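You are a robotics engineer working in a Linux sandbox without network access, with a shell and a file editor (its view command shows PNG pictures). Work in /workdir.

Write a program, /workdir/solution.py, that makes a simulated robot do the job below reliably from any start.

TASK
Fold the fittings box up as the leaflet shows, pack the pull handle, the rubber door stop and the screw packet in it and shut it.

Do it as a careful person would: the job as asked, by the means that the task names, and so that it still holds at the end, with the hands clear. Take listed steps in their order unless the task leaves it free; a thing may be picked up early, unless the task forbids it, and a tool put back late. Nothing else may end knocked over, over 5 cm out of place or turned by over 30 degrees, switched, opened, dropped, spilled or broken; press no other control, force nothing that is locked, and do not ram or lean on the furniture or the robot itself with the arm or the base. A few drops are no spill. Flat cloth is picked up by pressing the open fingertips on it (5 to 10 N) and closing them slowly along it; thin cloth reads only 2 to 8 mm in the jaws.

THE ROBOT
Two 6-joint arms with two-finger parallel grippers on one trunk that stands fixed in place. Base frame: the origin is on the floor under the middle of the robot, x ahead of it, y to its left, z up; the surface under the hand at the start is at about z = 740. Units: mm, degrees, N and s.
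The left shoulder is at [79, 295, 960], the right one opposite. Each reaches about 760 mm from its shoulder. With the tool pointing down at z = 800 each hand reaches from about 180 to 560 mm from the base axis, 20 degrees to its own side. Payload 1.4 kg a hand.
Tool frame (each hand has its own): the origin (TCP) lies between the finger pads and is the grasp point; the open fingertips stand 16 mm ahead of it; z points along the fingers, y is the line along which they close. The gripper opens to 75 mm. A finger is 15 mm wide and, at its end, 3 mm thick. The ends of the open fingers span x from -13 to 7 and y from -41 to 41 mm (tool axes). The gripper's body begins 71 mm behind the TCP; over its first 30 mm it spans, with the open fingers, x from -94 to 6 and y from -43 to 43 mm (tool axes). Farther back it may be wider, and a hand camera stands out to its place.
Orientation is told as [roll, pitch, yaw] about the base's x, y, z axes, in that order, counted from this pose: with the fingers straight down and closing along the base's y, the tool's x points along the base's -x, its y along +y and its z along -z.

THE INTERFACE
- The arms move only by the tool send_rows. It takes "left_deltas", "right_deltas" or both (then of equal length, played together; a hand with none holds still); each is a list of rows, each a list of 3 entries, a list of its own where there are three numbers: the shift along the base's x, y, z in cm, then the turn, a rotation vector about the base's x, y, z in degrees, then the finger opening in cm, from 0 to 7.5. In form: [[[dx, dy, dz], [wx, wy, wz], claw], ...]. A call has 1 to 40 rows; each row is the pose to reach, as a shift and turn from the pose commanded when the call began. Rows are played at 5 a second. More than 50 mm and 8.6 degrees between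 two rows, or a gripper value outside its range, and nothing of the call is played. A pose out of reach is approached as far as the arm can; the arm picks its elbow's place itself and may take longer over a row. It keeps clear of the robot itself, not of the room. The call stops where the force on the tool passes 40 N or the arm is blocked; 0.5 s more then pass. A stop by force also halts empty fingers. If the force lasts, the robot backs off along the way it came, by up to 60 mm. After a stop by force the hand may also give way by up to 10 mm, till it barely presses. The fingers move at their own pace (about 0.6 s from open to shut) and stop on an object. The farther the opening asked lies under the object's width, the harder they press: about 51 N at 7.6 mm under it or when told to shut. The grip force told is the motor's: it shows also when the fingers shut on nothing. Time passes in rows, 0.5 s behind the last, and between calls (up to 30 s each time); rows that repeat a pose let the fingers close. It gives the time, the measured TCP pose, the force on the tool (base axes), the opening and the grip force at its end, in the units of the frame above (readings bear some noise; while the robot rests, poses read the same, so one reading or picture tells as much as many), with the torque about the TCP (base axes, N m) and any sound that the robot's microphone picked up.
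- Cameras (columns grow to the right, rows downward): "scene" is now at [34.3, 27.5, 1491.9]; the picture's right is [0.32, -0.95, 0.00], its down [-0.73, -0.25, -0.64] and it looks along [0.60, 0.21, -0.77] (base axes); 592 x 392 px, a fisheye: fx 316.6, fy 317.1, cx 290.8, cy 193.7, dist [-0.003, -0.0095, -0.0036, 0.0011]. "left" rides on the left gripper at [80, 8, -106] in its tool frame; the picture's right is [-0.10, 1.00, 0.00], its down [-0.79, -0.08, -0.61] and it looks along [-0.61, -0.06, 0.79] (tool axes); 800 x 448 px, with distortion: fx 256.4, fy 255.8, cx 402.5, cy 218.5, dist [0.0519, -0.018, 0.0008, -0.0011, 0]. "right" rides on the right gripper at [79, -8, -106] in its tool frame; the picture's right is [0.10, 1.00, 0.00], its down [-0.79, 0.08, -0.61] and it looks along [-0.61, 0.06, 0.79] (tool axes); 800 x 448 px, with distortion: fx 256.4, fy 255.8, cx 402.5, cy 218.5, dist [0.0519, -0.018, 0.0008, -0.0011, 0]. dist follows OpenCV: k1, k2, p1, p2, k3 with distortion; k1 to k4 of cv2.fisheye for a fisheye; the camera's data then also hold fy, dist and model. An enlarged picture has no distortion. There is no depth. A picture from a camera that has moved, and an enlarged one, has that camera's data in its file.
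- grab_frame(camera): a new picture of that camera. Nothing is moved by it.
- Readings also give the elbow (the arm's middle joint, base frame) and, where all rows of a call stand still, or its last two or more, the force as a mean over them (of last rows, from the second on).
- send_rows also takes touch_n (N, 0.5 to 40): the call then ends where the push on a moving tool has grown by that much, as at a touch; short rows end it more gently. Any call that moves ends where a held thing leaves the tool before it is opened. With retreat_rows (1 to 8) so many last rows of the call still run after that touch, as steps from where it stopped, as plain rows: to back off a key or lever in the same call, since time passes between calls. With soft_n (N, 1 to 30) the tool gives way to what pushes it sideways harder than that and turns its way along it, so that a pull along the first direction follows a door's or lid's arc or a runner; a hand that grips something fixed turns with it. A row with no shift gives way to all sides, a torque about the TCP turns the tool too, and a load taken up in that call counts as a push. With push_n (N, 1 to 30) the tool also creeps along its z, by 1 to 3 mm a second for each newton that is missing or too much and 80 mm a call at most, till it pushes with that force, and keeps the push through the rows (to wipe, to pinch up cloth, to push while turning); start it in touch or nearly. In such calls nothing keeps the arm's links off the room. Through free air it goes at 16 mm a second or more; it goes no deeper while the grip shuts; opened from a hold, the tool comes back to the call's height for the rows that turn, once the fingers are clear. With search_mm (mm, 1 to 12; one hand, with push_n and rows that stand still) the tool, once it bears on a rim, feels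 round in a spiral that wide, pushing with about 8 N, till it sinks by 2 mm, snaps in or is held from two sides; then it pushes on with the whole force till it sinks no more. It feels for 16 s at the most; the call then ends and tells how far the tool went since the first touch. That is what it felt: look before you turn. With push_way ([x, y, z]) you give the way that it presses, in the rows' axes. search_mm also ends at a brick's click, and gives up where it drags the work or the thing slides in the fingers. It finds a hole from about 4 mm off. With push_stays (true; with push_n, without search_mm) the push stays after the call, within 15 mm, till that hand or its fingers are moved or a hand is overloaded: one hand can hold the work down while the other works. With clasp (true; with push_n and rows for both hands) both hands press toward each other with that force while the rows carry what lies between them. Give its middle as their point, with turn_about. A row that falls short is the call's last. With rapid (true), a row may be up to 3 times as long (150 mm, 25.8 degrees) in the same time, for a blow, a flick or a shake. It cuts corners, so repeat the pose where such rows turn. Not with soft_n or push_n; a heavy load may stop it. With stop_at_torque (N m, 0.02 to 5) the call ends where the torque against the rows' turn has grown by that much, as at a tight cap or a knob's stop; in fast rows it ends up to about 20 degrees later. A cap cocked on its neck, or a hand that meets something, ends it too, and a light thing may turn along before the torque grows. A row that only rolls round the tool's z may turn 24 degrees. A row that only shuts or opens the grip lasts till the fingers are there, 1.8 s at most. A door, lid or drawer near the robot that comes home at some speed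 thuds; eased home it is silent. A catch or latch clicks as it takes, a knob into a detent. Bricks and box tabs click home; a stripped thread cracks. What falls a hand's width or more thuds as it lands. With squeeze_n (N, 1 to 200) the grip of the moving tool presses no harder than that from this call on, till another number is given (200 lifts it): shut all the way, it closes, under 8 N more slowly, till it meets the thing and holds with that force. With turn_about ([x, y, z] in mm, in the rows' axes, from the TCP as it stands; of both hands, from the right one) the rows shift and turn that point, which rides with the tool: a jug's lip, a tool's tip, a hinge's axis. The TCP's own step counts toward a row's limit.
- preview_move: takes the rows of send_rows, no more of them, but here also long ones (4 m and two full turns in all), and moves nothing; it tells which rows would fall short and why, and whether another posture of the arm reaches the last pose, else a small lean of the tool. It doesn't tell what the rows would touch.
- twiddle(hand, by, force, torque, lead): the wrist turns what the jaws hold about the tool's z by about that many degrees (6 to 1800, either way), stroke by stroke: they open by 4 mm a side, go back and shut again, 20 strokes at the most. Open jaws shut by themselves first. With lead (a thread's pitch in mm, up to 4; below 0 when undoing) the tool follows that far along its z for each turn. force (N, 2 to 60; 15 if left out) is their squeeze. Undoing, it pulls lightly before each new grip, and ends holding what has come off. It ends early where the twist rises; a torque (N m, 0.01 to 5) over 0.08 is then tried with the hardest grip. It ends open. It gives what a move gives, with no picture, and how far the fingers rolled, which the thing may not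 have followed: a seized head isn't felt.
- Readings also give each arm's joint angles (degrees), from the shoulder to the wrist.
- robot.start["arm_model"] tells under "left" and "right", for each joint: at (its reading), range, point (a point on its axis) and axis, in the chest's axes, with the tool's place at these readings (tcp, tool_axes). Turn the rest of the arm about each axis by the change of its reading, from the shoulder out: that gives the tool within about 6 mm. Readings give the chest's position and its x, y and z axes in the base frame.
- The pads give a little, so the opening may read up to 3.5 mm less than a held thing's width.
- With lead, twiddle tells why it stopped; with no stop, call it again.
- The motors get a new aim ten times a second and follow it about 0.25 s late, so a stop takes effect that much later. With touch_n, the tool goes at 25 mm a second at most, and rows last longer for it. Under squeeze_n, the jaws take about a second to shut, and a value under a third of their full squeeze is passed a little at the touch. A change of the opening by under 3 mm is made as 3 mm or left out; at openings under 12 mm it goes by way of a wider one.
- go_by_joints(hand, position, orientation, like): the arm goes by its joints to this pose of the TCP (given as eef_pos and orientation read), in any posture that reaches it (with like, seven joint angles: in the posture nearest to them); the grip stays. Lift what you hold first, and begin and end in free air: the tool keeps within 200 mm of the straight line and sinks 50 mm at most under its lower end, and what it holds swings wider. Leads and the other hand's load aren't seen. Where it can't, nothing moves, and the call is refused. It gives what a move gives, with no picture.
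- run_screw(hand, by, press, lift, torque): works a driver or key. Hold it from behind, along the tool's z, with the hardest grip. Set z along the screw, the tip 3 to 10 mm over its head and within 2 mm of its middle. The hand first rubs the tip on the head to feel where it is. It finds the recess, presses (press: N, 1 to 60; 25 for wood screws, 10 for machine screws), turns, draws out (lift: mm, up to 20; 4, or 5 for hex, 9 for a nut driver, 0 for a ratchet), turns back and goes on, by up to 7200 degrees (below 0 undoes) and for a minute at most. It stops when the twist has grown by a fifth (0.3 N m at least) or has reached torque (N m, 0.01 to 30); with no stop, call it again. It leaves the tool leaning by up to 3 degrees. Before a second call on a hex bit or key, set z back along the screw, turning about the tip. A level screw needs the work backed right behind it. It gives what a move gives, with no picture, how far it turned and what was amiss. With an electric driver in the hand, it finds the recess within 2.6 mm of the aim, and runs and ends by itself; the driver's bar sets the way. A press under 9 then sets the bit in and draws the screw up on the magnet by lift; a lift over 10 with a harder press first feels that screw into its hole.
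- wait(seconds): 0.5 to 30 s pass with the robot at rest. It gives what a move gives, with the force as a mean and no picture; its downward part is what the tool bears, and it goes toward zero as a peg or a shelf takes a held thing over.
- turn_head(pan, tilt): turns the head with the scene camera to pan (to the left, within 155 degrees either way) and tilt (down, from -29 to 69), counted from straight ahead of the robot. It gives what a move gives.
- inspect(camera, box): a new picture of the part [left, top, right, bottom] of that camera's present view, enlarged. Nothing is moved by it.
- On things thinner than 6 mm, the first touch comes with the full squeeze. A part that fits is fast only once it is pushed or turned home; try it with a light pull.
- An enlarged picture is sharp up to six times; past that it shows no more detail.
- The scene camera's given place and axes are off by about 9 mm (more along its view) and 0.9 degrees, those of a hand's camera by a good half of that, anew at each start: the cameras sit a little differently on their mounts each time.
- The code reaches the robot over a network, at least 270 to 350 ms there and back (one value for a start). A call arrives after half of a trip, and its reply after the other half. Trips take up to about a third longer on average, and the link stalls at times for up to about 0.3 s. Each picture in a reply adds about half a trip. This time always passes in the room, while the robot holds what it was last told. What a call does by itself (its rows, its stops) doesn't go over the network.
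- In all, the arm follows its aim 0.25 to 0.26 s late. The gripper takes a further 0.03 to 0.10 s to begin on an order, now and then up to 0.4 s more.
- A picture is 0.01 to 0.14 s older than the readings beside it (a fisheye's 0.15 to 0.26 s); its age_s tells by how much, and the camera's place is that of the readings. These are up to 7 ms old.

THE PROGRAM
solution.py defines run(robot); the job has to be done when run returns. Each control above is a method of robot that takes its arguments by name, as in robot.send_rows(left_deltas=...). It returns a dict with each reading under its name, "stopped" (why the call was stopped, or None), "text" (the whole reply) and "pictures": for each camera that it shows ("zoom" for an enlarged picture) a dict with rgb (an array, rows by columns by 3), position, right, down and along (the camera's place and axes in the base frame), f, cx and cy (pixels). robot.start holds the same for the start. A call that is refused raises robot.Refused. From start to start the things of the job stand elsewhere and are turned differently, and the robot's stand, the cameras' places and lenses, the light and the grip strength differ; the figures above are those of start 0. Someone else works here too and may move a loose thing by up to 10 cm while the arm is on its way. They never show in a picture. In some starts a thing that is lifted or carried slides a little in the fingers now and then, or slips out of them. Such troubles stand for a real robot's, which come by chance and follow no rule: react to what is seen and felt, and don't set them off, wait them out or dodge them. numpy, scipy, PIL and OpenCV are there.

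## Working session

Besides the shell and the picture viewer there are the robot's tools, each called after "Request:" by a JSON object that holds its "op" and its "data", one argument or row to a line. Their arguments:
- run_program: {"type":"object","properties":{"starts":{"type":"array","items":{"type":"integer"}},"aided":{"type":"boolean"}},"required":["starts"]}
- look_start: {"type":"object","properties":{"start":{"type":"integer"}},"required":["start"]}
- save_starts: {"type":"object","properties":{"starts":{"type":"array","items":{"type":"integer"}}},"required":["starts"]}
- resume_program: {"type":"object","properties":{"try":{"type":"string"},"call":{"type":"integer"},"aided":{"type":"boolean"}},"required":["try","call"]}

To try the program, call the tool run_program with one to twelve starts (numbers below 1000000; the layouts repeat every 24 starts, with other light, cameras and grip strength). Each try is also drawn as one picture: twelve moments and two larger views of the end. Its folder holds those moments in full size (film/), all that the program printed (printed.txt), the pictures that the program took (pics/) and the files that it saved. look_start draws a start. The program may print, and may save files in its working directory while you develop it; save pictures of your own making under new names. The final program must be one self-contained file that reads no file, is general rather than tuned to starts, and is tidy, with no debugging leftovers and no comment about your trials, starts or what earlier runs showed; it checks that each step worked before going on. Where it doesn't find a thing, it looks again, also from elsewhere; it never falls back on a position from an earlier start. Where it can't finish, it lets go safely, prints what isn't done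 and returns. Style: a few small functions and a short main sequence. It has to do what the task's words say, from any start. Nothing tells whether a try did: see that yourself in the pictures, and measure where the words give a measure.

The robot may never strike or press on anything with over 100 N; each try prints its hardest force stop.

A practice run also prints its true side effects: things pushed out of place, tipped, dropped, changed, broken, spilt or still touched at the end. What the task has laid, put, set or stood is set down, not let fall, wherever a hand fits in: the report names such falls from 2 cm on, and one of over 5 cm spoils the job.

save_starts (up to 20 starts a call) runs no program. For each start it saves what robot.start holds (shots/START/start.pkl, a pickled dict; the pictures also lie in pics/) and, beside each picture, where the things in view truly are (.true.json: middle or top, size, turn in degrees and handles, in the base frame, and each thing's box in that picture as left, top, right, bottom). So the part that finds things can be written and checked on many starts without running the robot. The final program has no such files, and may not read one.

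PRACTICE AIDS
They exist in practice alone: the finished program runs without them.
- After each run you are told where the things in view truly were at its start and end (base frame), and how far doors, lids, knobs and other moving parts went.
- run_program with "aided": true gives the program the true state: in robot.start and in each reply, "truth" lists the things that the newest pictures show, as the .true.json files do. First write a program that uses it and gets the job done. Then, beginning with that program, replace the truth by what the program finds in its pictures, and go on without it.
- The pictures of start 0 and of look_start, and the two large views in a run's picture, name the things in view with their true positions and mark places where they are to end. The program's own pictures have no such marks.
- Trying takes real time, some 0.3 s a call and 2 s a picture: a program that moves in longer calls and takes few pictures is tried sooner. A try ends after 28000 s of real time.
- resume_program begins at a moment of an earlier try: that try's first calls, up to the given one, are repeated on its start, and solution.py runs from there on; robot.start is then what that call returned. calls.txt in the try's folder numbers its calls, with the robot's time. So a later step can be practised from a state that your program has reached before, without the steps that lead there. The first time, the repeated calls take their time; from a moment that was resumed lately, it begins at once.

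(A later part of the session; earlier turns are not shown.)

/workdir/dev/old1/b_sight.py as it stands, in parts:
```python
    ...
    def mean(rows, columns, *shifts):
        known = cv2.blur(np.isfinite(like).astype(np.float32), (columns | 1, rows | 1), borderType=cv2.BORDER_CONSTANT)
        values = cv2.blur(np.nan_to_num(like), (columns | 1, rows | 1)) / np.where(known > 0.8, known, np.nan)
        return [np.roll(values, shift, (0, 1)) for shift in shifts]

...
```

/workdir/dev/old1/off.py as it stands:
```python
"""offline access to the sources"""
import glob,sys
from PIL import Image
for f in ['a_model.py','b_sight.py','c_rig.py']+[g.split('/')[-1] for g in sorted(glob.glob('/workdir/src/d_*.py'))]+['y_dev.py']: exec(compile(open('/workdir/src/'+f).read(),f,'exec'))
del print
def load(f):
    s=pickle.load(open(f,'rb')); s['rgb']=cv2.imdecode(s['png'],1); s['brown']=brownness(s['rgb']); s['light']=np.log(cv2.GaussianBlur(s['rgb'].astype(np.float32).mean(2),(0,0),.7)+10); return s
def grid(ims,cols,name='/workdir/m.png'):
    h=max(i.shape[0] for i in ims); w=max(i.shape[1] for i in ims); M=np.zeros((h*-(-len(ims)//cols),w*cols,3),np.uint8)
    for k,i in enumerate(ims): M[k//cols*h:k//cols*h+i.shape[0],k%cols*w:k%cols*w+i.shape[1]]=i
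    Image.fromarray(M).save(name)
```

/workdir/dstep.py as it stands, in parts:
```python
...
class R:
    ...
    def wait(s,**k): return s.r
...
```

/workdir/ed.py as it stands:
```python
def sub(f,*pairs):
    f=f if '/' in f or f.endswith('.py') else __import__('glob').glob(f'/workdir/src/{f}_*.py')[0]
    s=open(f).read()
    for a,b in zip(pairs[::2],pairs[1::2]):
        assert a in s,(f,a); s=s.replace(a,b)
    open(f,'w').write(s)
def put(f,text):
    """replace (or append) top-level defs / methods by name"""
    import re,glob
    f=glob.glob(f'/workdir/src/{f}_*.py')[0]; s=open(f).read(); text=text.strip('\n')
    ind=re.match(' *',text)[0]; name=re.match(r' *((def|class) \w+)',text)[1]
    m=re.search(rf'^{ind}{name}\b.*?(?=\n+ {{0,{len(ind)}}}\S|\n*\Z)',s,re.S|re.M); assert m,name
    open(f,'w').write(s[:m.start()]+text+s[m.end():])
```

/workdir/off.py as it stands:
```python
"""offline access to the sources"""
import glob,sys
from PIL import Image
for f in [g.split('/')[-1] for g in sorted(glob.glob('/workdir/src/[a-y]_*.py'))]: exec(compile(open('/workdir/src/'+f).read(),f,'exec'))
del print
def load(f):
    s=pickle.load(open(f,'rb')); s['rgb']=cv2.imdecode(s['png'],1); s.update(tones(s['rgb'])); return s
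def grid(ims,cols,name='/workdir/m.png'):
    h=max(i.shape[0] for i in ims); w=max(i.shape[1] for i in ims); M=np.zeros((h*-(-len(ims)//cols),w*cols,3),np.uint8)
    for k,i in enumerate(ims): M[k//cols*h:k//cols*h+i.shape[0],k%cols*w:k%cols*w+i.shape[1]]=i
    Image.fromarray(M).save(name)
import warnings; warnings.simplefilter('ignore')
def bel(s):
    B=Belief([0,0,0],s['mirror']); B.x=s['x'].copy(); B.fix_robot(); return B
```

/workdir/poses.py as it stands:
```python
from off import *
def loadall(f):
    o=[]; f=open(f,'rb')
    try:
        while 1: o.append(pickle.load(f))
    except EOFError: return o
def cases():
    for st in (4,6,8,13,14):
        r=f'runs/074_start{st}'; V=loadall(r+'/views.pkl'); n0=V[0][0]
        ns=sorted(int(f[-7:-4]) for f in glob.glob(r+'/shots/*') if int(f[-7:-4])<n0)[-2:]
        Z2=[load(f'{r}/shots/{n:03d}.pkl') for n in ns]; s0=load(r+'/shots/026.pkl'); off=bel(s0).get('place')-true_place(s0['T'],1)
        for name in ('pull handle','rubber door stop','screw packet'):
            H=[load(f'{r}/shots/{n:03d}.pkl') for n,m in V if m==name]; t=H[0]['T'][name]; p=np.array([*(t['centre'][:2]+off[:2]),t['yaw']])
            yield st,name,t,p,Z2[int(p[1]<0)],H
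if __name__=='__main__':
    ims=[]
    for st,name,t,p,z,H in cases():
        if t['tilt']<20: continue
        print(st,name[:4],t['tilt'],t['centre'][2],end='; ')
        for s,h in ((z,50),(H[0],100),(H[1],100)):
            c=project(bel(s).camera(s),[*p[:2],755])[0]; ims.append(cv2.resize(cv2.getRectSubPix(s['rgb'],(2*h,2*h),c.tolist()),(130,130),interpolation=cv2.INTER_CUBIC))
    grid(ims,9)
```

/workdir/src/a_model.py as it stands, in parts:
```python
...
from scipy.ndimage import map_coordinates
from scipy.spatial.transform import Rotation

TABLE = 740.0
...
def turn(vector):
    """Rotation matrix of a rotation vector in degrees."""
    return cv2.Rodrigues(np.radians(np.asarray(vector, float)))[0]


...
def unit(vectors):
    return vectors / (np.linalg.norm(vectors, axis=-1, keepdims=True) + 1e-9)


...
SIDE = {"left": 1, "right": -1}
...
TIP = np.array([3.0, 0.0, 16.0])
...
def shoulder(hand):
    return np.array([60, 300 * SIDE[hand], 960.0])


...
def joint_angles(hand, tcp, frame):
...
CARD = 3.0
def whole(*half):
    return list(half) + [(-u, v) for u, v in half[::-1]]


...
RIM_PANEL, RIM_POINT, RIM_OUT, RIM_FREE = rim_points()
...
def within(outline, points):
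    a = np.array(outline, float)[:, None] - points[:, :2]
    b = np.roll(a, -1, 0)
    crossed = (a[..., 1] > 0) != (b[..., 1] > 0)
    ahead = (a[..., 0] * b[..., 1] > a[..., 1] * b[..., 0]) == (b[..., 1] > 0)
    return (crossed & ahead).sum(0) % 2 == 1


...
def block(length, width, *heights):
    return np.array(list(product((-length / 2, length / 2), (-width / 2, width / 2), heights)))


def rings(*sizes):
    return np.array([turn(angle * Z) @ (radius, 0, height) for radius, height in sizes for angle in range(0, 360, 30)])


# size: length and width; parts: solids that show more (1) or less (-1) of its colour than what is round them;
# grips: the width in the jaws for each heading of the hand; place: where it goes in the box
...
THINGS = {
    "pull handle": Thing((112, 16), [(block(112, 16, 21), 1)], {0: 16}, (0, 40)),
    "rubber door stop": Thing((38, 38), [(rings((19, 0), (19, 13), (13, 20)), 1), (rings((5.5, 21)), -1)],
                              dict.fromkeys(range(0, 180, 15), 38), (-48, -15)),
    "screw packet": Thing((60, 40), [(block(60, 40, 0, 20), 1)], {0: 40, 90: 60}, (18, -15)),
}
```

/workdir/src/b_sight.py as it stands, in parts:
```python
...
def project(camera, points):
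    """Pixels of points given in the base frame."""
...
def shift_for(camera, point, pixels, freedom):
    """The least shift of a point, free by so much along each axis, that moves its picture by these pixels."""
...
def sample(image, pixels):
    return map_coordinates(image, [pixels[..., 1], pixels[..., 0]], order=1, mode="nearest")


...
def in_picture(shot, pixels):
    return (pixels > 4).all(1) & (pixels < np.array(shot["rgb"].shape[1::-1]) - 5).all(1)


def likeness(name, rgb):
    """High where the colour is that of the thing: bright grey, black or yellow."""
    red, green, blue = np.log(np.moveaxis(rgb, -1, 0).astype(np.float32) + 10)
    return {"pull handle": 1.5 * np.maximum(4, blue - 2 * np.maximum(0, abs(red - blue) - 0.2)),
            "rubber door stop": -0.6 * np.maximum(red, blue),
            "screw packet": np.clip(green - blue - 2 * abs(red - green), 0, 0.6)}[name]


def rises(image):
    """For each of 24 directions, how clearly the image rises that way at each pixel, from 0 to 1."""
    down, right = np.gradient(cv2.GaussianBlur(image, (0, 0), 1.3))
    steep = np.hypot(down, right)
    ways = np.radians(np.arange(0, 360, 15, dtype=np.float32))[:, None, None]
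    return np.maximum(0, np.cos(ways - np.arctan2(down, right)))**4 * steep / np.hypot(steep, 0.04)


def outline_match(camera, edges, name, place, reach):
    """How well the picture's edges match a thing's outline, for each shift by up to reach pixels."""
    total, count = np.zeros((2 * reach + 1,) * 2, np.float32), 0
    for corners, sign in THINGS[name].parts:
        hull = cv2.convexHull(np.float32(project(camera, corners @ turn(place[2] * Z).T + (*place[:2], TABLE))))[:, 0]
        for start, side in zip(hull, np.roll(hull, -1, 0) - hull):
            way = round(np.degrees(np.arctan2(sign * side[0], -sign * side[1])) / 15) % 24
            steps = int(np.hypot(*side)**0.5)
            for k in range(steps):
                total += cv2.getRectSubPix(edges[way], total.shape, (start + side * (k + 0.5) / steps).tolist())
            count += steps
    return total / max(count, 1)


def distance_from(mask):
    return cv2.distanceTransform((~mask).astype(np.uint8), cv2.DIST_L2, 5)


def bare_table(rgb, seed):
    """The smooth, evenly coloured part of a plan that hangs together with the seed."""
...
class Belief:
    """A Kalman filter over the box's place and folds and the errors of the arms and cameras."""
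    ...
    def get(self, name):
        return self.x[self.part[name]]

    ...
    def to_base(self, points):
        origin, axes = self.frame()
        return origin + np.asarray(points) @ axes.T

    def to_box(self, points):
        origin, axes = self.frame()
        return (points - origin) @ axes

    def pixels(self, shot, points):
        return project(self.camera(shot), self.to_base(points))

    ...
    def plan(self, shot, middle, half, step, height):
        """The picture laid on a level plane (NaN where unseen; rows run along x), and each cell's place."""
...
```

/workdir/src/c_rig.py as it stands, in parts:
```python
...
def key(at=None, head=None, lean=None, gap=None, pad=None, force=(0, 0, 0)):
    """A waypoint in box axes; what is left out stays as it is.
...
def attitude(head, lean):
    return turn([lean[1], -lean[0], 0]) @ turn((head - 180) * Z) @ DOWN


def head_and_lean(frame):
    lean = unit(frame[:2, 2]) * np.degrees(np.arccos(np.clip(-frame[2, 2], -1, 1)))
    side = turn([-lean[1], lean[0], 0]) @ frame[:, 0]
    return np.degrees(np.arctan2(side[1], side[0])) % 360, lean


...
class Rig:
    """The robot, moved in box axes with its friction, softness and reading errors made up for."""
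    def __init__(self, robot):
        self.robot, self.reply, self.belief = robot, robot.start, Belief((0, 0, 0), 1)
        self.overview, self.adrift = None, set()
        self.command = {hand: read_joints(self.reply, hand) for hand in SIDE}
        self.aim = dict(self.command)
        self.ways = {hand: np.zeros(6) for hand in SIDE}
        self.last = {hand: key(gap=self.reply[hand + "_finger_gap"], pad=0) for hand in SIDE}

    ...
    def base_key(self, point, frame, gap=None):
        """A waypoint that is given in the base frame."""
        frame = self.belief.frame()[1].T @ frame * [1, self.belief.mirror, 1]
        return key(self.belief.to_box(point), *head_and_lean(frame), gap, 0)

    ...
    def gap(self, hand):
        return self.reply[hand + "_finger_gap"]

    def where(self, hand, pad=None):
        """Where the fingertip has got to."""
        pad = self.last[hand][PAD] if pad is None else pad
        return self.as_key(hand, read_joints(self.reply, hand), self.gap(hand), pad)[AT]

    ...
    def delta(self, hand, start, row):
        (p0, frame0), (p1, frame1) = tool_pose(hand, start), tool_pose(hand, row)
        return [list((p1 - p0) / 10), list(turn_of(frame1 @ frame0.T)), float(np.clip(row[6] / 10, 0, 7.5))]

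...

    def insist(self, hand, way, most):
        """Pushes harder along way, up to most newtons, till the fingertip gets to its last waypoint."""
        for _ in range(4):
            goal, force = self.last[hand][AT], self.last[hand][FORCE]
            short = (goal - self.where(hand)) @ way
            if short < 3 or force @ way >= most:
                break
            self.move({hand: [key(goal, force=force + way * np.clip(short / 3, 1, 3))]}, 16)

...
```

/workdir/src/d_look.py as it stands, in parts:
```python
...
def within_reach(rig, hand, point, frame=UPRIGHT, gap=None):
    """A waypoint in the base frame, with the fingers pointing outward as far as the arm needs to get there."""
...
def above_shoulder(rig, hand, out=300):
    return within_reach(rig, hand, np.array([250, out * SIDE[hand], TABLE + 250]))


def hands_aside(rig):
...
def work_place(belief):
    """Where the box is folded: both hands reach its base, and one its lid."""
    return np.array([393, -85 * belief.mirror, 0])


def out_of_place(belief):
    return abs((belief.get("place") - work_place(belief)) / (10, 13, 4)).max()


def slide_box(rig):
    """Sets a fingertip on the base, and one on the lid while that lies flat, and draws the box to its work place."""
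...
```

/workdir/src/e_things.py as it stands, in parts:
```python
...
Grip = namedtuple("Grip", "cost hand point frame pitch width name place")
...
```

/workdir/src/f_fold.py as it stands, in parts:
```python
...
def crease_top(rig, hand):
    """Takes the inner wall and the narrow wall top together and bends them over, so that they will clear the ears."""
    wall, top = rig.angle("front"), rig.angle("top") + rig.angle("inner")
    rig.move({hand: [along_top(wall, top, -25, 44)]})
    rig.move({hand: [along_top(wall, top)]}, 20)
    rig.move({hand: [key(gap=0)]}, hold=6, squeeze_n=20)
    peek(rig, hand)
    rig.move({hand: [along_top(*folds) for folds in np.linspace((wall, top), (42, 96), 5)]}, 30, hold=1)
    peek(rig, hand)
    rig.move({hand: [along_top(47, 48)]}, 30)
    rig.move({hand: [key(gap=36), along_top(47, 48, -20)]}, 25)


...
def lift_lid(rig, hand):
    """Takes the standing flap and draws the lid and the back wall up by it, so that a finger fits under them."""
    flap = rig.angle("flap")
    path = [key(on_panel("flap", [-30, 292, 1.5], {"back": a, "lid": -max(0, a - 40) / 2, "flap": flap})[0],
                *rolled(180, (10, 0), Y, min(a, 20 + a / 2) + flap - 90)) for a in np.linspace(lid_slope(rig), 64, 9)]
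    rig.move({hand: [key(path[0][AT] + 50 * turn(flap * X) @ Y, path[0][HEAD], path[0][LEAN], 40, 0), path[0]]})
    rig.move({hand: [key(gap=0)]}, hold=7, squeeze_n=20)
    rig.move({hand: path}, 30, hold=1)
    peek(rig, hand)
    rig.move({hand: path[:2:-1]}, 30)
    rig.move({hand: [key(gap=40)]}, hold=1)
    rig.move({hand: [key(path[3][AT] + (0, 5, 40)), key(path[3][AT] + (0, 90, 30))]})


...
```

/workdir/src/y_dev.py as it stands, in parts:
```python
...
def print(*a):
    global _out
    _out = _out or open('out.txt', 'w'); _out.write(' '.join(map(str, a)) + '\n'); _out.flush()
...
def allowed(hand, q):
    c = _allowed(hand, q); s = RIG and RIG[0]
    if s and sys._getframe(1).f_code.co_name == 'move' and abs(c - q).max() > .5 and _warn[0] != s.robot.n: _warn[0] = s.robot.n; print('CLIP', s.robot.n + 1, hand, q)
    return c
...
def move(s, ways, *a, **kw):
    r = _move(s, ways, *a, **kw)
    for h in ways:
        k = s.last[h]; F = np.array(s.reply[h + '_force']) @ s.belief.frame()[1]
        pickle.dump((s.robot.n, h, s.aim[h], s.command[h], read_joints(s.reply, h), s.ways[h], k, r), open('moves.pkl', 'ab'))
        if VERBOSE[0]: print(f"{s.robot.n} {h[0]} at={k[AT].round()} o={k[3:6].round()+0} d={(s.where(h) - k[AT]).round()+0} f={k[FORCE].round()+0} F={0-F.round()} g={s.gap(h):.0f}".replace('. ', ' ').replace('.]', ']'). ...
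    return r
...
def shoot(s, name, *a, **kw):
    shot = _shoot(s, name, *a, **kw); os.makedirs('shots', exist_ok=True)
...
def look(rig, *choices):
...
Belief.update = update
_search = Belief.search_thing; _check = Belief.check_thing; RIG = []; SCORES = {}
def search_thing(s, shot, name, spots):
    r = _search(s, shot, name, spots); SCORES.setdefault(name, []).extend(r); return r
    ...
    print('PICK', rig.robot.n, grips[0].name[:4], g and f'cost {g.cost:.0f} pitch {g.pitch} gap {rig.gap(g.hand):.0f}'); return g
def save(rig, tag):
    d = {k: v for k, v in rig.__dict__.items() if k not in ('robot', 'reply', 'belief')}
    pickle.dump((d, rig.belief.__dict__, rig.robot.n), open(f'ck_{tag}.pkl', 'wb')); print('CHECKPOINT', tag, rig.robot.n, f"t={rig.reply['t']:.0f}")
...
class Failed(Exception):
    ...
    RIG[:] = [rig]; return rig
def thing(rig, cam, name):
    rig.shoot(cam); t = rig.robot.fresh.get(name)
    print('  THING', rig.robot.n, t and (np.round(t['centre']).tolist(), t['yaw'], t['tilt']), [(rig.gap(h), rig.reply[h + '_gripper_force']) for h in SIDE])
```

View /workdir/m.png

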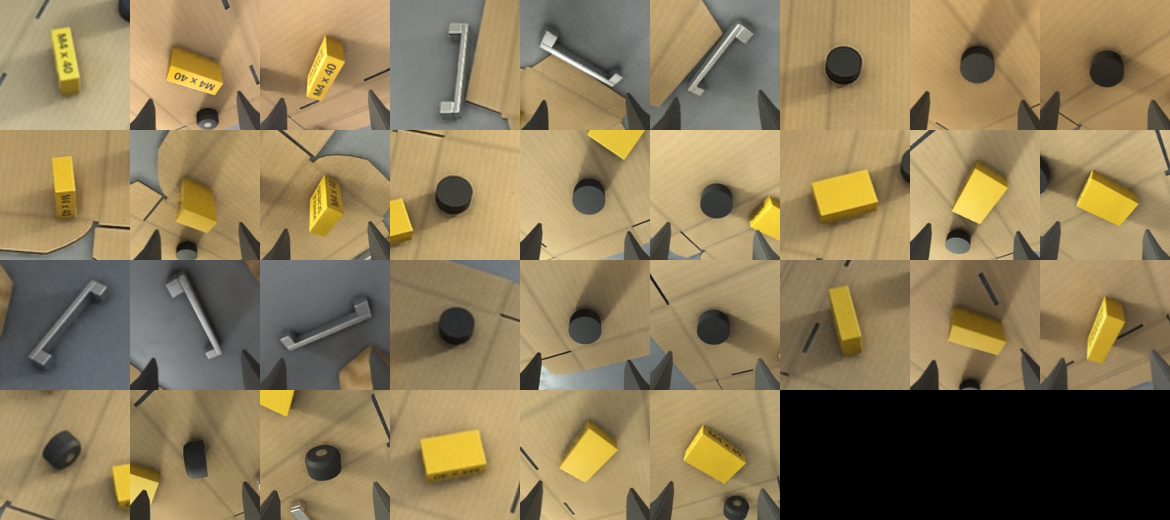

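```bash
cd /workdir && cp -r src /tmp/src_071 && python3 - <<'E'
from ed import *
s=open('src/a_model.py').read()
s=s[:s.index('# size: length and width')]+'''HANDLE, STOP, PACKET = "pull handle", "rubber door stop", "screw packet"
PLACES_IN_BOX = {HANDLE: (0, 40), STOP: (-48, -15), PACKET: (18, -15)}
# parts: solids that show more (1) or less (-1) of the thing's colour than what is round them;
# grips: the width in the jaws for each heading of the hand; score and place: how well and where it was seen
Thing = namedtuple("Thing", "name size parts grips score place", defaults=(0, None))
WAYS_TO_LIE = [
    Thing(HANDLE, (112, 16, 21), [(block(112, 16, 21), 1)], {0: 16}),
    *(Thing(HANDLE, (112, 21, 16), [(block(112, 6, 13, 16), 1)] + [(block(16, 21, 16) + (end, side, 0), 1) for end in (48, -48)],
            {0: 12}) for side in (8, -8)),
    Thing(STOP, (38, 38, 20), [(rings((19, 0), (19, 13), (13, 20)), 1), (rings((5.5, 21)), -1)],
          dict.fromkeys(range(0, 180, 15), 38)),
    Thing(STOP, (38, 38, 20), [(rings((13, 0), (19, 7), (19, 20)), 1)], dict.fromkeys(range(0, 180, 15), 38)),
    Thing(STOP, (38, 20, 38), [(rings((19, -8), (19, 8))[:, (0, 2, 1)] + 19 * Z, 1)], {90: 38}),
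    Thing(PACKET, (60, 40, 20), [(block(60, 40, 0, 20), 1)], {0: 40, 90: 60}),
    Thing(PACKET, (60, 20, 40), [(block(60, 20, 0, 40), 1)], {0: 20}),
    Thing(PACKET, (40, 20, 60), [(block(40, 20, 0, 60), 1)], {90: 40}),
]


def on_end(thing):
    return thing.size[2] >= thing.size[0]


def laid_at(place, points):
    """Points of a thing in the base frame, when it lies on the table at this x, y and heading."""
    return points @ turn(place[2] * Z).T + (*place[:2], TABLE)


def girth(thing, margin=0):
    """Points round a thing, so far outside it."""
    length, width, _ = thing.size
    return laid_at(thing.place, np.concatenate([rings((width / 2 + margin, 10)) + end * (length - width) * X
                                                for end in (-0.5, 0, 0.5)]))


'''
open('src/a_model.py','w').write(s)
sub('b','def outline_match(camera, edges, name, place, reach):','def outline_match(camera, edges, thing, place, reach):',
 'in THINGS[name].parts:','in thing.parts:','corners @ turn(place[2] * Z).T + (*place[:2], TABLE)','laid_at(place, corners)')
put('b','''
    def search_things(self, shot, spots):
        """Near each spot, the best match of each thing in each way that it can lie."""
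        camera, matches = self.camera(shot), []
        edges = {name: rises(likeness(name, shot["rgb"])) for name in PLACES_IN_BOX}
        for spot, thing in product(spots[in_picture(shot, project(camera, spots))], WAYS_TO_LIE):
            reach, best = int(55 * abs(project(camera, spot + np.array([X, Y])) - project(camera, spot)).max()), []
            for yaw in range(0, 180, 180 if thing.size[0] == thing.size[1] else 400 // thing.size[0]):
                _, score, _, peak = cv2.minMaxLoc(outline_match(camera, edges[thing.name], thing, (*spot[:2], yaw), reach))
                best.append((score, peak, yaw))
            score, peak, yaw = max(best)
            x, y, _ = spot + shift_for(camera, spot, np.subtract(peak, reach), (1, 1, 0))
            matches.append(thing._replace(score=score, place=np.array([x, y, yaw])))
        return matches
'''.replace('search_things','search_thing'))
sub('b','def search_thing(','def search_things(')
put('b','''
    def check_thing(self, shot, thing):
        """The thing as a picture from close by shows it, near where it was seen before."""
        camera, edges, reach = self.camera(shot), rises(likeness(thing.name, shot["rgb"])), 45
        for _ in range(2):
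            _, score, _, peak = cv2.minMaxLoc(outline_match(camera, edges, thing, thing.place, reach))
            shift = shift_for(camera, laid_at(thing.place, 0.7 * thing.size[2] * Z), np.subtract(peak, reach), (1, 1, 0))
            thing, reach = thing._replace(score=score, place=thing.place + shift), 10
        return thing
''')
s=open('src/e_things.py').read()
s=s[:s.index('Grip = ')]+'''Grip = namedtuple("Grip", "cost hand point frame pitch opening thing")
PACKING_PITCH = 12
SEEN = 0.5
BLANK_ROOM = whole((105, -185), (155, -135), (155, 135), (142, 250), (88, 314))
WORK_ROOM = whole((55, -230), (55, -190), (105, -190), (135, -140), (600, -140), (600, 315), (45, 315), (45, 350))


class Table:
    """A plan of the table: how far each spot is from what lies or stands there, and from the room the box needs."""

    def __init__(self, rig):
        belief, self.step = rig.belief, 4
        rgb, self.places = belief.plan(rig.shoot("scene"), (420, 0), 640, self.step, 0)
        on_the_way = [(self.places.reshape(-1, 3) - (x, y, 0)) @ turn(yaw * Z) * (1, belief.mirror, 1)
                      for x, y, yaw in np.linspace(belief.get("place"), work_place(belief), 8)]
        covered = [within(BLANK_ROOM, points) for points in on_the_way] + [within(WORK_ROOM, on_the_way[-1])]
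        covered = np.reshape(covered, (-1, *rgb.shape[:2]))
        off_box = self.step * distance_from(covered[0])
        self.free = bare_table(rgb, (off_box > 15) & (off_box < 50) & (self.places[..., 0] > 230)) | (off_box < 25)
        self.apart = self.step * distance_from(covered.any(0))
        self.short_of_table = self.places[..., 0] < max(belief.brink, 200) + 20
        rim = belief.rim(RIM_POINT)
        self.walls = belief.to_base(rim[rim[:, 2] > 10])

    def read(self, field, points):
        return sample(field, (np.asarray(points)[:, :2] - self.places[0, 0, :2])[:, ::-1] / self.step)

    def room(self, thing, also_free=False):
        """How far each spot is from anything but this thing."""
        own = np.linalg.norm(self.places[..., :2] - thing.place[:2], axis=2) < max(thing.size) / 2 + 28
        return self.step * distance_from(~(self.free | own | also_free))

    def trust(self, thing):
        """1 if table or box lies round most of a thing that is seen, down to a half if none does."""
        return min(1, 0.5 + 0.8 * self.read(self.free.astype(float), girth(thing, 28)).mean())

    def in_the_way(self, thing):
        return self.read(self.apart, girth(thing)).min() < 6

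    def clear_height(self, start, end):
        """The height at which the fingertips pass the box between two points."""
        near = cdist(self.walls[:, :2], np.linspace(start[:2], end[:2], 20)).min(1) < 120
        return self.walls[near, 2].max(initial=TABLE + 30) + 55

    def spare_spot(self, grip):
        """A free spot beside the box's room, where the same hand takes the thing easily."""
        hand, length, width = grip.hand, max(grip.thing.size), grip.thing.size[1]
        apart = cv2.erode(self.apart, np.ones(((length - width) // self.step + 1, 1))) - width / 2
        reach = np.linalg.norm((self.places - shoulder(hand))[..., :2], axis=2)
        cost = (20 * np.maximum(0, 18 - apart) + 5 * np.maximum(0, abs(reach - 365) - 125)
                + 5 * np.maximum(0, abs(self.places[..., 1] - 290 * SIDE[hand]) - 130)
                + 5 * np.maximum(0, 280 + 2 * landing_pitch(grip) - self.places[..., 0])
                + 0.1 * np.linalg.norm(self.places[..., :2] - (400, 280 * SIDE[hand]), axis=2)
                - np.interp(self.room(grip.thing) - length / 2, (-60, 10, 80), (-300, 0, 40)))
        return self.places.reshape(-1, 3)[cost.argmin()]


def find_things(rig, table, missed):
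    """Where and how the things lie; the hands' cameras look for what the head does not see."""
    found = {thing.name: thing for thing in WAYS_TO_LIE}
    for camera, side in (("scene", 1), ("scene", -1), *SIDE.items()):
        if camera == "scene":
            shot = rig.shoot(camera, (490, 270 * side), 340)
        elif any(thing.score < SEEN for thing in found.values()):
            rig.move({camera: [within_reach(rig, camera, np.array([420, 250 * side, TABLE + 250]), gap=75)]}, hold=1)
            shot = rig.shoot(camera)
            hands_aside(rig)
        else:
            break
        spots = np.array(list(product(range(230, 800, 100), side * np.arange(50, 560, 100), [TABLE])))
        for thing in rig.belief.search_things(shot, spots):
            misses = sum(miss.name == thing.name and np.hypot(*(miss.place - thing.place)[:2]) < 25 for miss in missed)
            score = thing.score * table.trust(thing) * 0.9**misses
            if score > found[thing.name].score:
                found[thing.name] = thing._replace(score=score)
    for thing in found.values():
        if thing.score < SEEN:
            raise Failed(f"the {thing.name} was not found")
    return list(found.values())


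def hand_parts(opening):
    """Where the hand's body, camera, wrist and fingers lie from the fingertips, and the room that each wants."""
    parts = np.array([[-90, 0, -90, 60], [90, 0, -125, 70], [65, 0, -185, 85]]
                     + [[0, side * (opening / 2 + 2 + back / 4), -back, 12] for side in (-1, 1) for back in (0, 18, 35)])
    return parts[:, :3], parts[:, 3]


def grips_on(thing):
    """The ways for either hand near it to take a thing; upright, square and narrow ones cost least."""
    hands = [hand for hand, side in SIDE.items() if thing.place[1] * side > -60]
    for hand, (across, width), side, skew, pitch, roll in product(
            hands, thing.grips.items(), (0, 180), (0, -10, 10, -20, 20),
            (PACKING_PITCH, 0, 20, 28, 36, 43, 50), (0, -10, 10, -20, 20, -28, 28)):
        head, slant = thing.place[2] + across + side + skew, abs(np.sin(np.radians(roll)))
        if width * slant < 8 and width + abs(skew) / 2 <= 65 and abs(head % 360 - 180) <= 130:
            ahead = -turn(head * Z) @ X
            frame = turn(roll * ahead) @ attitude(head, pitch * ahead)
            point = np.array([*thing.place[:2], TABLE + 2 + (width / 2 + 15) * slant])
            point += 6 * frame[:, 2] * (1, 1, 0) - ahead * max(0, pitch - 40)
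            cost = abs(pitch - PACKING_PITCH) + 2 * abs(roll) + 1.5 * abs(skew) + 1.5 * max(0, width - 40)
            yield Grip(cost, hand, point, frame, pitch, min(75, width + abs(skew) / 2 + 30), thing)


def plan_grips(table, thing, things):
    """Grips on a thing, the best first: within the joints' ranges and clear of the box and of other things."""
    room, grips = table.room(thing, table.short_of_table), []
    solids = KDTree(np.concatenate([table.walls] + [girth(other) for other in things if other is not thing]))
    for grip in grips_on(thing):
        q = joint_angles(grip.hand, grip.point - grip.frame @ TIP, grip.frame)
        beyond = np.maximum(0, [24 - q[2], *(abs(q[3:]) - (82, 82, 105))]).sum() + abs(allowed(grip.hand, q) - q).sum()
        parts, wanted = hand_parts(grip.opening)
        parts = grip.point + parts @ grip.frame.T
        lowness = np.interp(parts[:, 2] - TABLE, (50, 110, 200), (1.25, 0.25, 0.1))
        crowding = (np.maximum(0, wanted - table.read(room, parts)) @ lowness
                    + 150 * np.maximum(0, 1 - solids.query(parts)[0] / wanted).sum())
        grips.append(grip._replace(cost=grip.cost + abs(q[5]) / 20 + 30 * beyond + crowding))
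    return sorted(grips, key=lambda grip: grip.cost)


def holds(rig, hand):
    return rig.gap(hand) > 1.5


def clear_of_body(rig, grip):
    """If the arm gets to a grip without meeting the robot, with some room to spare."""
    inward = unit((shoulder(grip.hand) - grip.point) * (1, 1, 0))
    q = joint_angles(grip.hand, grip.point + 8 * inward - 6 * Z - grip.frame @ TIP, grip.frame)
    rows = [rig.delta(grip.hand, rig.command[grip.hand], np.r_[allowed(grip.hand, q), 75])]
    return "would meet" not in rig.robot.preview_move(**{grip.hand + "_deltas": rows})["text"]


def raised(rig, hand, point, frame, height):
    return within_reach(rig, hand, np.array([*point[:2], max(point[2], height)]), frame)


def pick_up(rig, table, grips):
    """Takes a thing, if the hand's camera still sees it there on the way down; gives the grip, or None."""
    grip = next((grip for grip in grips[:60] if clear_of_body(rig, grip)), grips[0])
    hand, thing, ahead = grip.hand, grip.thing, grip.frame[:, 2]
    over = grip.point - (35 + thing.size[2]) * ahead + 25 * Z
    high = raised(rig, hand, over, grip.frame, table.clear_height(over, shoulder(hand)))
    hover = within_reach(rig, hand, over, grip.frame)
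    rig.move({hand: [above_shoulder(rig, hand), key(gap=75), high, hover]}, hold=1)
    for back in (15 + thing.size[2], 0):
        thing = rig.belief.check_thing(rig.shoot(hand), thing)
        if thing.score < SEEN:
            rig.move({hand: [hover, high]})
            return None
        point = grip.point + thing.place - grip.thing.place
        rig.move({hand: [rig.base_key(point - back * ahead, grip.frame, grip.opening)]}, 18, hold=1)
    rig.grasp(hand, 15)
    rig.move({hand: [hover, high]}, 20)
    return grip if holds(rig, hand) else None


def set_down(rig, table, grip, point, frame):
    """Carries a thing to over a point, lowers it there and lets go; tells if it stayed in the fingers so long."""
    hand, start = grip.hand, rig.belief.to_base(rig.where(grip.hand))
    height, near = table.clear_height(start, point), within_reach(rig, hand, point + 55 * Z, frame)
    rig.move({hand: [raised(rig, hand, start, grip.frame, height), raised(rig, hand, point, frame, height)]}, 30)
    if holds(rig, hand):
        rig.move({hand: [near, within_reach(rig, hand, point, frame)]}, 18, hold=2)
    held = holds(rig, hand)
    if held:
        rig.move({hand: [key(gap=min(75, rig.gap(hand) + 16))]}, hold=2)
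    rig.move({hand: [near] * held + [raised(rig, hand, point, frame, table.clear_height(point, shoulder(hand)))]}, 30)
    return held


def landing_pitch(grip):
    """The pitch at which a thing is put down beside the box; one that stood on end is tipped till it lies."""
    if on_end(grip.thing):
        return grip.pitch + (32 if grip.pitch < 20 else -32)
    return min(grip.pitch, 10 + grip.pitch / 2)


def move_aside(rig, table, grip):
    set_down(rig, table, grip, table.spare_spot(grip) + Z, attitude(180, (landing_pitch(grip), 0)))


def picked_up(rig, wanted):
    """Picks up the wanted things, the far ones last, till a new look shows none."""
    missed = []
    for _ in range(10):
        hands_aside(rig)
        look(rig)
        table = Table(rig)
        things = find_things(rig, table, missed)
        choices = [plan_grips(table, thing, things) for thing in things if wanted(table, thing)]
        if not choices:
            return
        grips = min(choices, key=lambda grips: max(20, grips[0].pitch))
        rig.laid.discard(grips[0].thing.name)
        grip = pick_up(rig, table, grips)
        if grip:
            yield table, grip
        else:
            missed.append(grips[0].thing)
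    raise Failed(f"the {grips[0].thing.name} could not be brought to its place")


def clear_table(rig):
    """Moves things that lie in the box's room to within easy reach beside it."""
    for table, grip in picked_up(rig, Table.in_the_way):
        move_aside(rig, table, grip)


def place_box(rig):
    for _ in range(5):
        if out_of_place(rig.belief) < 1:
            return
        slide_box(rig)
    raise Failed("the box could not be drawn into reach")


def packed(rig, thing):
    """If a thing was laid in the box and lies there, clear of where the flap and the wings come down."""
    return thing.name in rig.laid and (abs(rig.belief.to_box(girth(thing))[:, :2] - (0, 10)) < (86, 64)).all()


def pack(rig):
    """Lays the things in the box; one that has to be taken at a slant is first put down within easy reach."""
    for table, grip in picked_up(rig, lambda _, thing: on_end(thing) or not packed(rig, thing)):
        frame = turn(rig.belief.get("place")[2] * Z) @ attitude(180, ((grip.pitch + 3 * PACKING_PITCH) / 4, 0))
        if grip.pitch > 20 or on_end(grip.thing):
            move_aside(rig, table, grip)
        elif set_down(rig, table, grip, rig.belief.to_base((*PLACES_IN_BOX[grip.thing.name], CARD + 1)), frame):
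            rig.laid.add(grip.thing.name)


'''
open('src/e_things.py','w').write(s)
sub('a','from scipy.spatial.transform','from scipy.spatial import KDTree\nfrom scipy.spatial.distance import cdist\nfrom scipy.spatial.transform')
sub('c','self.overview, self.adrift = None, set()','self.overview, self.adrift, self.laid = None, set(), set()',
'''    def insist(''','''    def grasp(self, hand, squeeze):
        """Shuts the fingers, and waits till they press."""
        self.move({hand: [key(gap=0)]}, hold=7, squeeze_n=squeeze)
        for _ in range(6):
            if self.reply[hand + "_gripper_force"] < squeeze / 2:
                self.reply = self.robot.wait(seconds=0.5)

    def insist(''')
sub('f','rig.move({hand: [key(gap=0)]}, hold=6, squeeze_n=20)','rig.grasp(hand, 20)','rig.move({hand: [key(gap=0)]}, hold=7, squeeze_n=20)','rig.grasp(hand, 20)')
s=open('src/y_dev.py').read(); a=s.index('_search = '); b=s.index('def save(')
s=s[:a]+'''_check = Belief.check_thing; RIG = []; SCORES = []; _trust = Table.trust
def trust(s, t): r = _trust(s, t); SCORES.append(t._replace(score=t.score * r)); return r
def pose_no(t): return [w.parts is t.parts for w in WAYS_TO_LIE].index(True) % 3
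def check_thing(s, shot, t):
    r = _check(s, shot, t)
    if RIG: print('   near', f'{r.score:.2f}', (r.place - t.place)[:2].round()); pickle.dump((RIG[0].robot.n, t.name, pose_no(t), t.place), open('checks.pkl', 'ab'))
    return r
Table.trust = trust; Belief.check_thing = check_thing
_find = find_things; FOUND = {}
def find_things(rig, *a):
    SCORES.clear(); f = _find(rig, *a); T = rig.robot.T; o = []
    for t in f:
        n, p = t.name, t.place
        if np.linalg.norm(p[:2] - FOUND.get(n, 0)) > 4:
            o.append(f"{n[:4]}{pose_no(t) or ''} {p.round().astype(int).tolist()} {t.score:.2f}/{max(m.score for m in SCORES if m.name == n and np.linalg.norm((m.place - p)[:2]) > 70):.2f}".replace(', ', ',') + (f" e{np.linalg.norm(p[:2] - T[n]['centre'][:2]):.0f}" + f" t{T[n]['tilt']}" * (T[n]['tilt'] > 10) if n in T else ''))
        FOUND[n] = p[:2]
    if o: print('   found', rig.robot.n, *o)
    return f
_pick = pick_up
def pick_up(rig, table, grips):
    g = _pick(rig, table, grips)
    print('PICK', rig.robot.n, grips[0].thing.name[:4], g and f'c{g.cost:.0f} p{g.pitch} g{rig.gap(g.hand):.0f}'); return g
'''+s[b:]
s=s.replace('def thing(rig','def see(rig')
open('src/y_dev.py','w').write(s)
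E
cat > findtest.py <<'E'
"""findtest.py run:n ... ; n = the Table picture, the two zooms follow"""
from off import *
import types
def rigat(r,n):
    L=[load(f'runs/{r}/shots/{k:03d}.pkl') for k in range(n,n+3)]; rig=Rig.__new__(Rig); rig.belief=bel(L[0]); it=iter(L)
    rig.belief.brink=pickle.load(open(f'runs/{r}/ck_calibrate.pkl','rb'))[1].get('brink',0)
    rig.shoot=lambda *a:next(it); rig.robot=types.SimpleNamespace(n=n,T={k:v for s in L for k,v in s['T'].items()}); return rig
if __name__=='__main__':
  from multiprocessing import Pool
  def one(a):
    r,n=a.split(':'); rig=rigat(r,int(n)); t=Table(rig); t0=time.time(); FOUND.clear()
    try: f=find_things(rig,t,[])
    except Exception as e: print(a,'ERR',e,[(n[:4],round(max(m.score for m in SCORES if m.name==n),2)) for n in PLACES_IN_BOX]); return
    t1=time.time(); G=[plan_grips(t,x,f)[0] for x in f]
    print('       ',a,f'{t1-t0:.1f}s {time.time()-t1:.1f}s',*[f'{g.hand[0]} c{g.cost:.0f} p{g.pitch} h{head_and_lean(g.frame)[0]:.0f} o{g.opening:.0f} {"W"*int(t.in_the_way(g.thing))};' for g in G],flush=True)
  for a in sys.argv[1:]: one(a)
E
nproc; python3 findtest.py $(python3 - <<'E'
import pickle,glob
for st in (4,6,8,13,14):
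    r=f'074_start{st}'; n0=pickle.load(open(f'runs/{r}/views.pkl','rb'))[0]
    print(f"{r}:{sorted(int(f[-7:-4]) for f in glob.glob(f'runs/{r}/shots/*') if int(f[-7:-4])<n0)[-3]}")
E
) 071_start2:301
```

```text
2
   found 62 pull [539,148,69] 0.90/0.56 e8 rubb [468,-48,0] 0.90/0.52 e9 scre1 [389,27,12] 0.90/0.24 e8 t90
        074_start4:62 9.0s 1.4s l c4 p12 h249 o46 W; r c0 p12 h210 o68 W; r c2 p12 h192 o50 W;
   found 64 pull [599,-157,87] 0.77/0.73 e369 t90 rubb1 [450,-84,0] 0.91/0.53 e5 t180 scre2 [392,21,10] 0.85/0.22 e7 t90
        074_start6:64 8.7s 0.8s r c43 p12 h268 o46 W; r c0 p12 h210 o68 W; r c3 p12 h280 o70 W;
   found 62 pull [414,201,165] 0.94/0.63 e13 rubb1 [445,-85,0] 0.90/0.52 e7 t180 scre [411,-6,108] 0.91/0.31 e6 t180
        074_start8:62 8.7s 0.8s l c0 p12 h165 o46 W; r c0 p12 h210 o68 W; l c1 p12 h108 o70 W;
   found 60 pull1 [467,290,153] 0.74/0.54 e5 t90 rubb1 [450,-85,0] 0.90/0.51 e6 t180 scre1 [389,22,12] 0.89/0.14 e5 t90
        074_start13:60 8.6s 0.7s l c17 p12 h153 o42 W; r c0 p12 h210 o68 W; r c2 p12 h192 o50 W;
   found 62 pull [557,123,54] 0.92/0.64 e14 rubb2 [438,69,130] 0.84/0.52 e15 t90 scre [402,-13,102] 0.89/0.15 e13 t180
        074_start14:62 8.7s 0.3s l c4 p12 h234 o46 W; l c3 p12 h220 o68 W; l c2 p12 h102 o70 W;
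   found 301 pull [390,77,177] 0.91/0.68 e9 rubb1 [345,131,0] 0.91/0.57 e6 scre2 [424,131,0] 0.87/0.16 e9 t90
        071_start2:301 8.4s 0.7s l c26 p12 h177 o46 W; l c0 p12 h150 o68 W; l c3 p12 h90 o70 W;
```

```bash
cd /workdir && cat > /tmp/t.py <<'E'
import sys; sys.path.insert(0,'/workdir')
from findtest import *
ims=[]
for r,n in (('074_start6',64),('074_start13',60)):
    rig=rigat(r,n); t=Table(rig); f=find_things(rig,t,[]); seen=[]
    for m in sorted((m for m in SCORES if m.name==HANDLE),key=lambda m:-m.score):
        if any(np.linalg.norm((m.place-p)[:2])<40 for p in seen) or len(seen)>3: continue
        seen.append(m.place); print(r,pose_no(m),m.place.round(),round(m.score,2))
        s=load(f'runs/{r}/shots/{n+1+int(m.place[1]<0):03d}.pkl'); cam=rig.belief.camera(s); c=project(cam,[*m.place[:2],755])[0]
        im=cv2.resize(cv2.getRectSubPix(s['rgb'],(110,110),c.tolist()),None,fx=2.5,fy=2.5,interpolation=cv2.INTER_CUBIC)
        for corners,_ in m.parts: cv2.polylines(im,[cv2.convexHull(np.int32((project(cam,laid_at(m.place,corners))-c+55)*2.5))],True,(255,0,0),1)
        ims.append(im)
grid(ims,4)
E
python3 /tmp/t.py
```

```text
   found 64 pull [599,-157,87] 0.77/0.73 e369 t90 rubb1 [450,-84,0] 0.91/0.53 e5 t180 scre2 [392,21,10] 0.85/0.22 e7 t90
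074_start6 0 [ 599. -157.   87.] 0.77
074_start6 0 [ 600. -103.   87.] 0.76
074_start6 1 [435. 172.   0.] 0.73
074_start6 0 [ 597. -203.   87.] 0.72
   found 60 pull1 [467,290,153] 0.74/0.54 e5 t90
074_start13 1 [467. 290. 153.] 0.74
074_start13 0 [734. 532.   0.] 0.54
074_start13 0 [ 637. -294.   90.] 0.52
074_start13 0 [640. -41.  90.] 0.51
```

View /workdir/m.png

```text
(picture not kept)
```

```bash
cd /workdir && python3 - <<'E'
from ed import *
put('b','''
def outline_match(camera, edges, thing, place, reach):
    """How well the picture's edges match every side of a thing's outline, for each shift by up to reach pixels."""
    size, matches, weights = (2 * reach + 1,) * 2, [], []
    for corners, sign in thing.parts:
        hull = cv2.convexHull(np.float32(project(camera, laid_at(place, corners))))[:, 0]
        for start, side in zip(hull, np.roll(hull, -1, 0) - hull):
            way = round(np.degrees(np.arctan2(sign * side[0], -sign * side[1])) / 15) % 24
            steps = max(1, int(np.hypot(*side)**0.5))
            total = sum(cv2.getRectSubPix(edges[way], size, (start + side * (k + 0.5) / steps).tolist()) for k in range(steps))
            matches.append(np.sqrt(total))
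            weights.append(steps**0.5)
    return (sum(matches) / sum(weights))**2
''')
E
cat > /tmp/ft <<'E'
074_start4:62 074_start6:64 074_start8:62 074_start13:60 074_start14:62 071_start2:301 071_start2:27 071_start9:27 071_start9:42 071_start9:290 071_start18:27 071_start18:42 071_start19:394 071_start10:328 071_start3:308 055_start1:27
E
(python3 findtest.py $(cut -d' ' -f1-8 /tmp/ft) > /tmp/o1 & python3 findtest.py $(cut -d' ' -f9- /tmp/ft) > /tmp/o2; wait; cat /tmp/o1 /tmp/o2 | tr -s ' ')
cat > /tmp/t.py <<'E'
import sys; sys.path.insert(0,'/workdir')
from poses import *
from findtest import rigat
N={4:62,6:64,8:62,13:60,14:62}; F={}
import off; off.print=lambda *a:0
for st,name,t,p,z,H in cases():
    if st not in F: rig=rigat(f'074_start{st}',N[st]); F[st]={x.name:x for x in find_things(rig,Table(rig),[])}
    x=F[st][name]; print(st,name[:4],pose_no(x),*[f'{r.score:.2f} {(r.place-x.place)[:2].round()}' for r in (bel(s).check_thing(s,x) for s in H)],end='; ')
print()
for r in glob.glob('runs/071*'):
    for n,name,p in loadall(r+'/checks.pkl'):
        s=load(f'{r}/shots/{n:03d}.pkl'); x=[w for w in WAYS_TO_LIE if w.name==name][0]._replace(place=p); print(name[0],f'{bel(s).check_thing(s,x).score:.2f}',end=' ')
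    print(r)
E
python3 /tmp/t.py
```

```text
 found 62 pull [539,148,69] 0.88/0.44 e8 rubb [468,-48,0] 0.90/0.44 e9 scre1 [389,27,12] 0.90/0.17 e8 t90
 074_start4:62 8.7s 1.3s l c4 p12 h249 o46 W; r c0 p12 h210 o68 W; r c2 p12 h192 o50 W;
 found 64 pull1 [435,172,0] 0.66/0.51 e9 t90 rubb1 [450,-84,0] 0.91/0.45 e5 t180 scre2 [392,21,10] 0.85/0.17 e7 t90
 074_start6:64 9.0s 0.7s l c1 p12 h180 o42 W; r c0 p12 h210 o68 W; r c3 p12 h280 o70 W;
 found 62 pull [414,201,165] 0.93/0.50 e13 rubb1 [445,-85,0] 0.90/0.49 e7 t180 scre [411,-6,108] 0.90/0.25 e6 t180
 074_start8:62 9.2s 0.7s l c0 p12 h165 o46 W; r c0 p12 h210 o68 W; l c1 p12 h108 o70 W;
 found 60 pull1 [467,290,153] 0.68/0.49 e5 t90 rubb1 [450,-85,0] 0.90/0.48 e6 t180 scre1 [389,22,12] 0.89/0.14 e5 t90
 074_start13:60 9.0s 0.7s l c17 p12 h153 o42 W; r c0 p12 h210 o68 W; r c2 p12 h192 o50 W;
 found 62 pull [557,123,54] 0.90/0.44 e14 rubb2 [437,71,130] 0.84/0.49 e14 t90 scre [402,-13,102] 0.90/0.13 e13 t180
 074_start14:62 9.1s 0.3s l c4 p12 h234 o46 W; l c3 p12 h220 o68 W; l c2 p12 h102 o70 W;
 found 301 pull [390,77,177] 0.89/0.50 e9 rubb1 [345,131,0] 0.91/0.55 e6 scre2 [424,131,0] 0.87/0.09 e9 t90
 071_start2:301 8.9s 0.7s l c26 p12 h177 o46 W; l c0 p12 h150 o68 W; l c3 p12 h90 o70 W;
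 found 27 pull [252,366,102] 0.66/0.46 e8 rubb1 [519,317,0] 0.88/0.30 e5 scre [461,-217,36] 0.69/0.08 e10
 071_start2:27 8.8s 0.7s l c24 p12 h282 o46 ; l c0 p12 h180 o68 ; r c17 p12 h216 o70 W;
 found 27 pull [324,313,60] 0.82/0.41 e11 rubb2 [460,448,140] 0.89/0.67 e11 scre [506,-251,120] 0.86/0.18 e6
 071_start9:27 8.7s 0.2s l c3 p12 h240 o46 W; l c39 p12 h230 o68 ; r c3 p12 h120 o70 W;
 found 42 pull [324,313,60] 0.82/0.42 e11 rubb2 [460,448,140] 0.89/0.37 e11 scre [526,-297,0] 0.63/0.20 e6
 071_start9:42 8.9s 0.2s l c3 p12 h240 o46 W; l c39 p12 h230 o68 ; r c7 p12 h180 o70 ;
071_start9:290 ERR 'Rig' object has no attribute 'aim' [('pull', 0.44), ('rubb', 0.89), ('scre', 0.66)]
 found 27 pull [519,387,81] 0.81/0.40 e13 rubb [717,455,0] 0.82/0.34 e8 scre [618,-104,12] 0.90/0.29 e8
 071_start18:27 8.8s 0.7s l c7 p12 h261 o46 ; l c118 p50 h225 o68 ; r c26 p28 h192 o70 W;
 found 42 pull [519,387,81] 0.80/0.43 e13 rubb [717,455,0] 0.82/0.32 e8 scre [399,-301,0] 0.55/0.29 e13
 071_start18:42 8.9s 0.7s l c6 p12 h261 o46 ; l c123 p50 h225 o68 ; r c13 p12 h180 o70 ;
 found 394 pull [395,-45,177] 0.86/0.51 e13 rubb [346,-95,0] 0.73/0.51 e12 scre [404,-110,0] 0.89/0.12 e14
 071_start19:394 8.9s 0.7s r c32 p12 h177 o46 W; r c0 p12 h210 o68 W; r c33 p12 h180 o70 W;
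 found 328 pull [390,48,3] 0.95/0.40 e7 rubb [334,101,0] 0.90/0.57 e6 scre [412,99,6] 0.87/0.08 e5
 071_start10:328 8.8s 0.7s l c37 p12 h183 o46 W; l c0 p12 h150 o68 W; l c33 p12 h96 o75 W;
 found 308 pull [395,65,3] 0.85/0.55 e4 rubb1 [340,115,0] 0.91/0.70 e3 scre [418,115,0] 0.89/0.10 e6
 071_start3:308 8.9s 0.6s l c38 p12 h183 o46 W; l c0 p12 h150 o68 W; l c33 p12 h90 o75 W;
 found 27 pull [580,310,147] 0.85/0.38 e8 rubb [439,264,0] 0.90/0.51 e7 scre [677,-89,42] 0.90/0.08 e6
 055_start1:27 8.7s 0.6s l c5 p12 h147 o46 ; l c0 p12 h165 o68 W; r c34 p43 h222 o70 W;
4 pull 0 0.91 [3. 2.] 0.91 [2. 3.]; 4 rubb 0 0.76 [ 4. -4.] 0.71 [4. 3.]; 4 scre 1 0.90 [ 2. -3.] 0.90 [3. 1.]; 6 pull 1 0.59 [2. 3.] 0.68 [2. 2.]; 6 rubb 1 0.81 [ 2. -0.] 0.78 [3. 6.]; 6 scre 2 0.82 [ 3. -2.] 0.83 [6. 1.]; 8 pull 0 0.79 [2. 4.] 0.84 [3. 2.]; 8 rubb 1 0.76 [ 6. -0.] 0.76 [5. 7.]; 8 scre 0 0.78 [ 4. -1.] 0.72 [4. 9.]; 13 pull 1 0.49 [0. 5.] 0.61 [0. 4.]; 13 rubb 1 0.74 [ 4. -1.] 0.71 [6. 5.]; 13 scre 1 0.88 [ 4. -2.] 0.91 [6. 3.]; 14 pull 0 0.87 [ 6. -2.] 0.66 [15. -1.]; 14 rubb 2 0.41 [ 3. -4.] 0.74 [ 5. -1.]; 14 scre 0 0.80 [ 3. -2.] 0.82 [4. 1.]; 
p 0.83 r 0.87 p 0.67 r 0.84 s 0.55 s 0.73 runs/071_start3
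p 0.91 r 0.86 s 0.40 s 0.92 s 0.89 runs/071_start10
p 0.75 s 0.91 p 0.90 s 0.89 r 0.80 r 0.86 runs/071_start19
s 0.86 p 0.81 r 0.80 s 0.87 s 0.86 runs/071_start2
s 0.76 p 0.60 p 0.28 p 0.13 p 0.11 p 0.01 p 0.08 r 0.76 s 0.89 p 0.11 p 0.25 p 0.00 runs/071_start9
s 0.86 p 0.78 s 0.87 r 0.27 r 0.81 runs/071_start18
```

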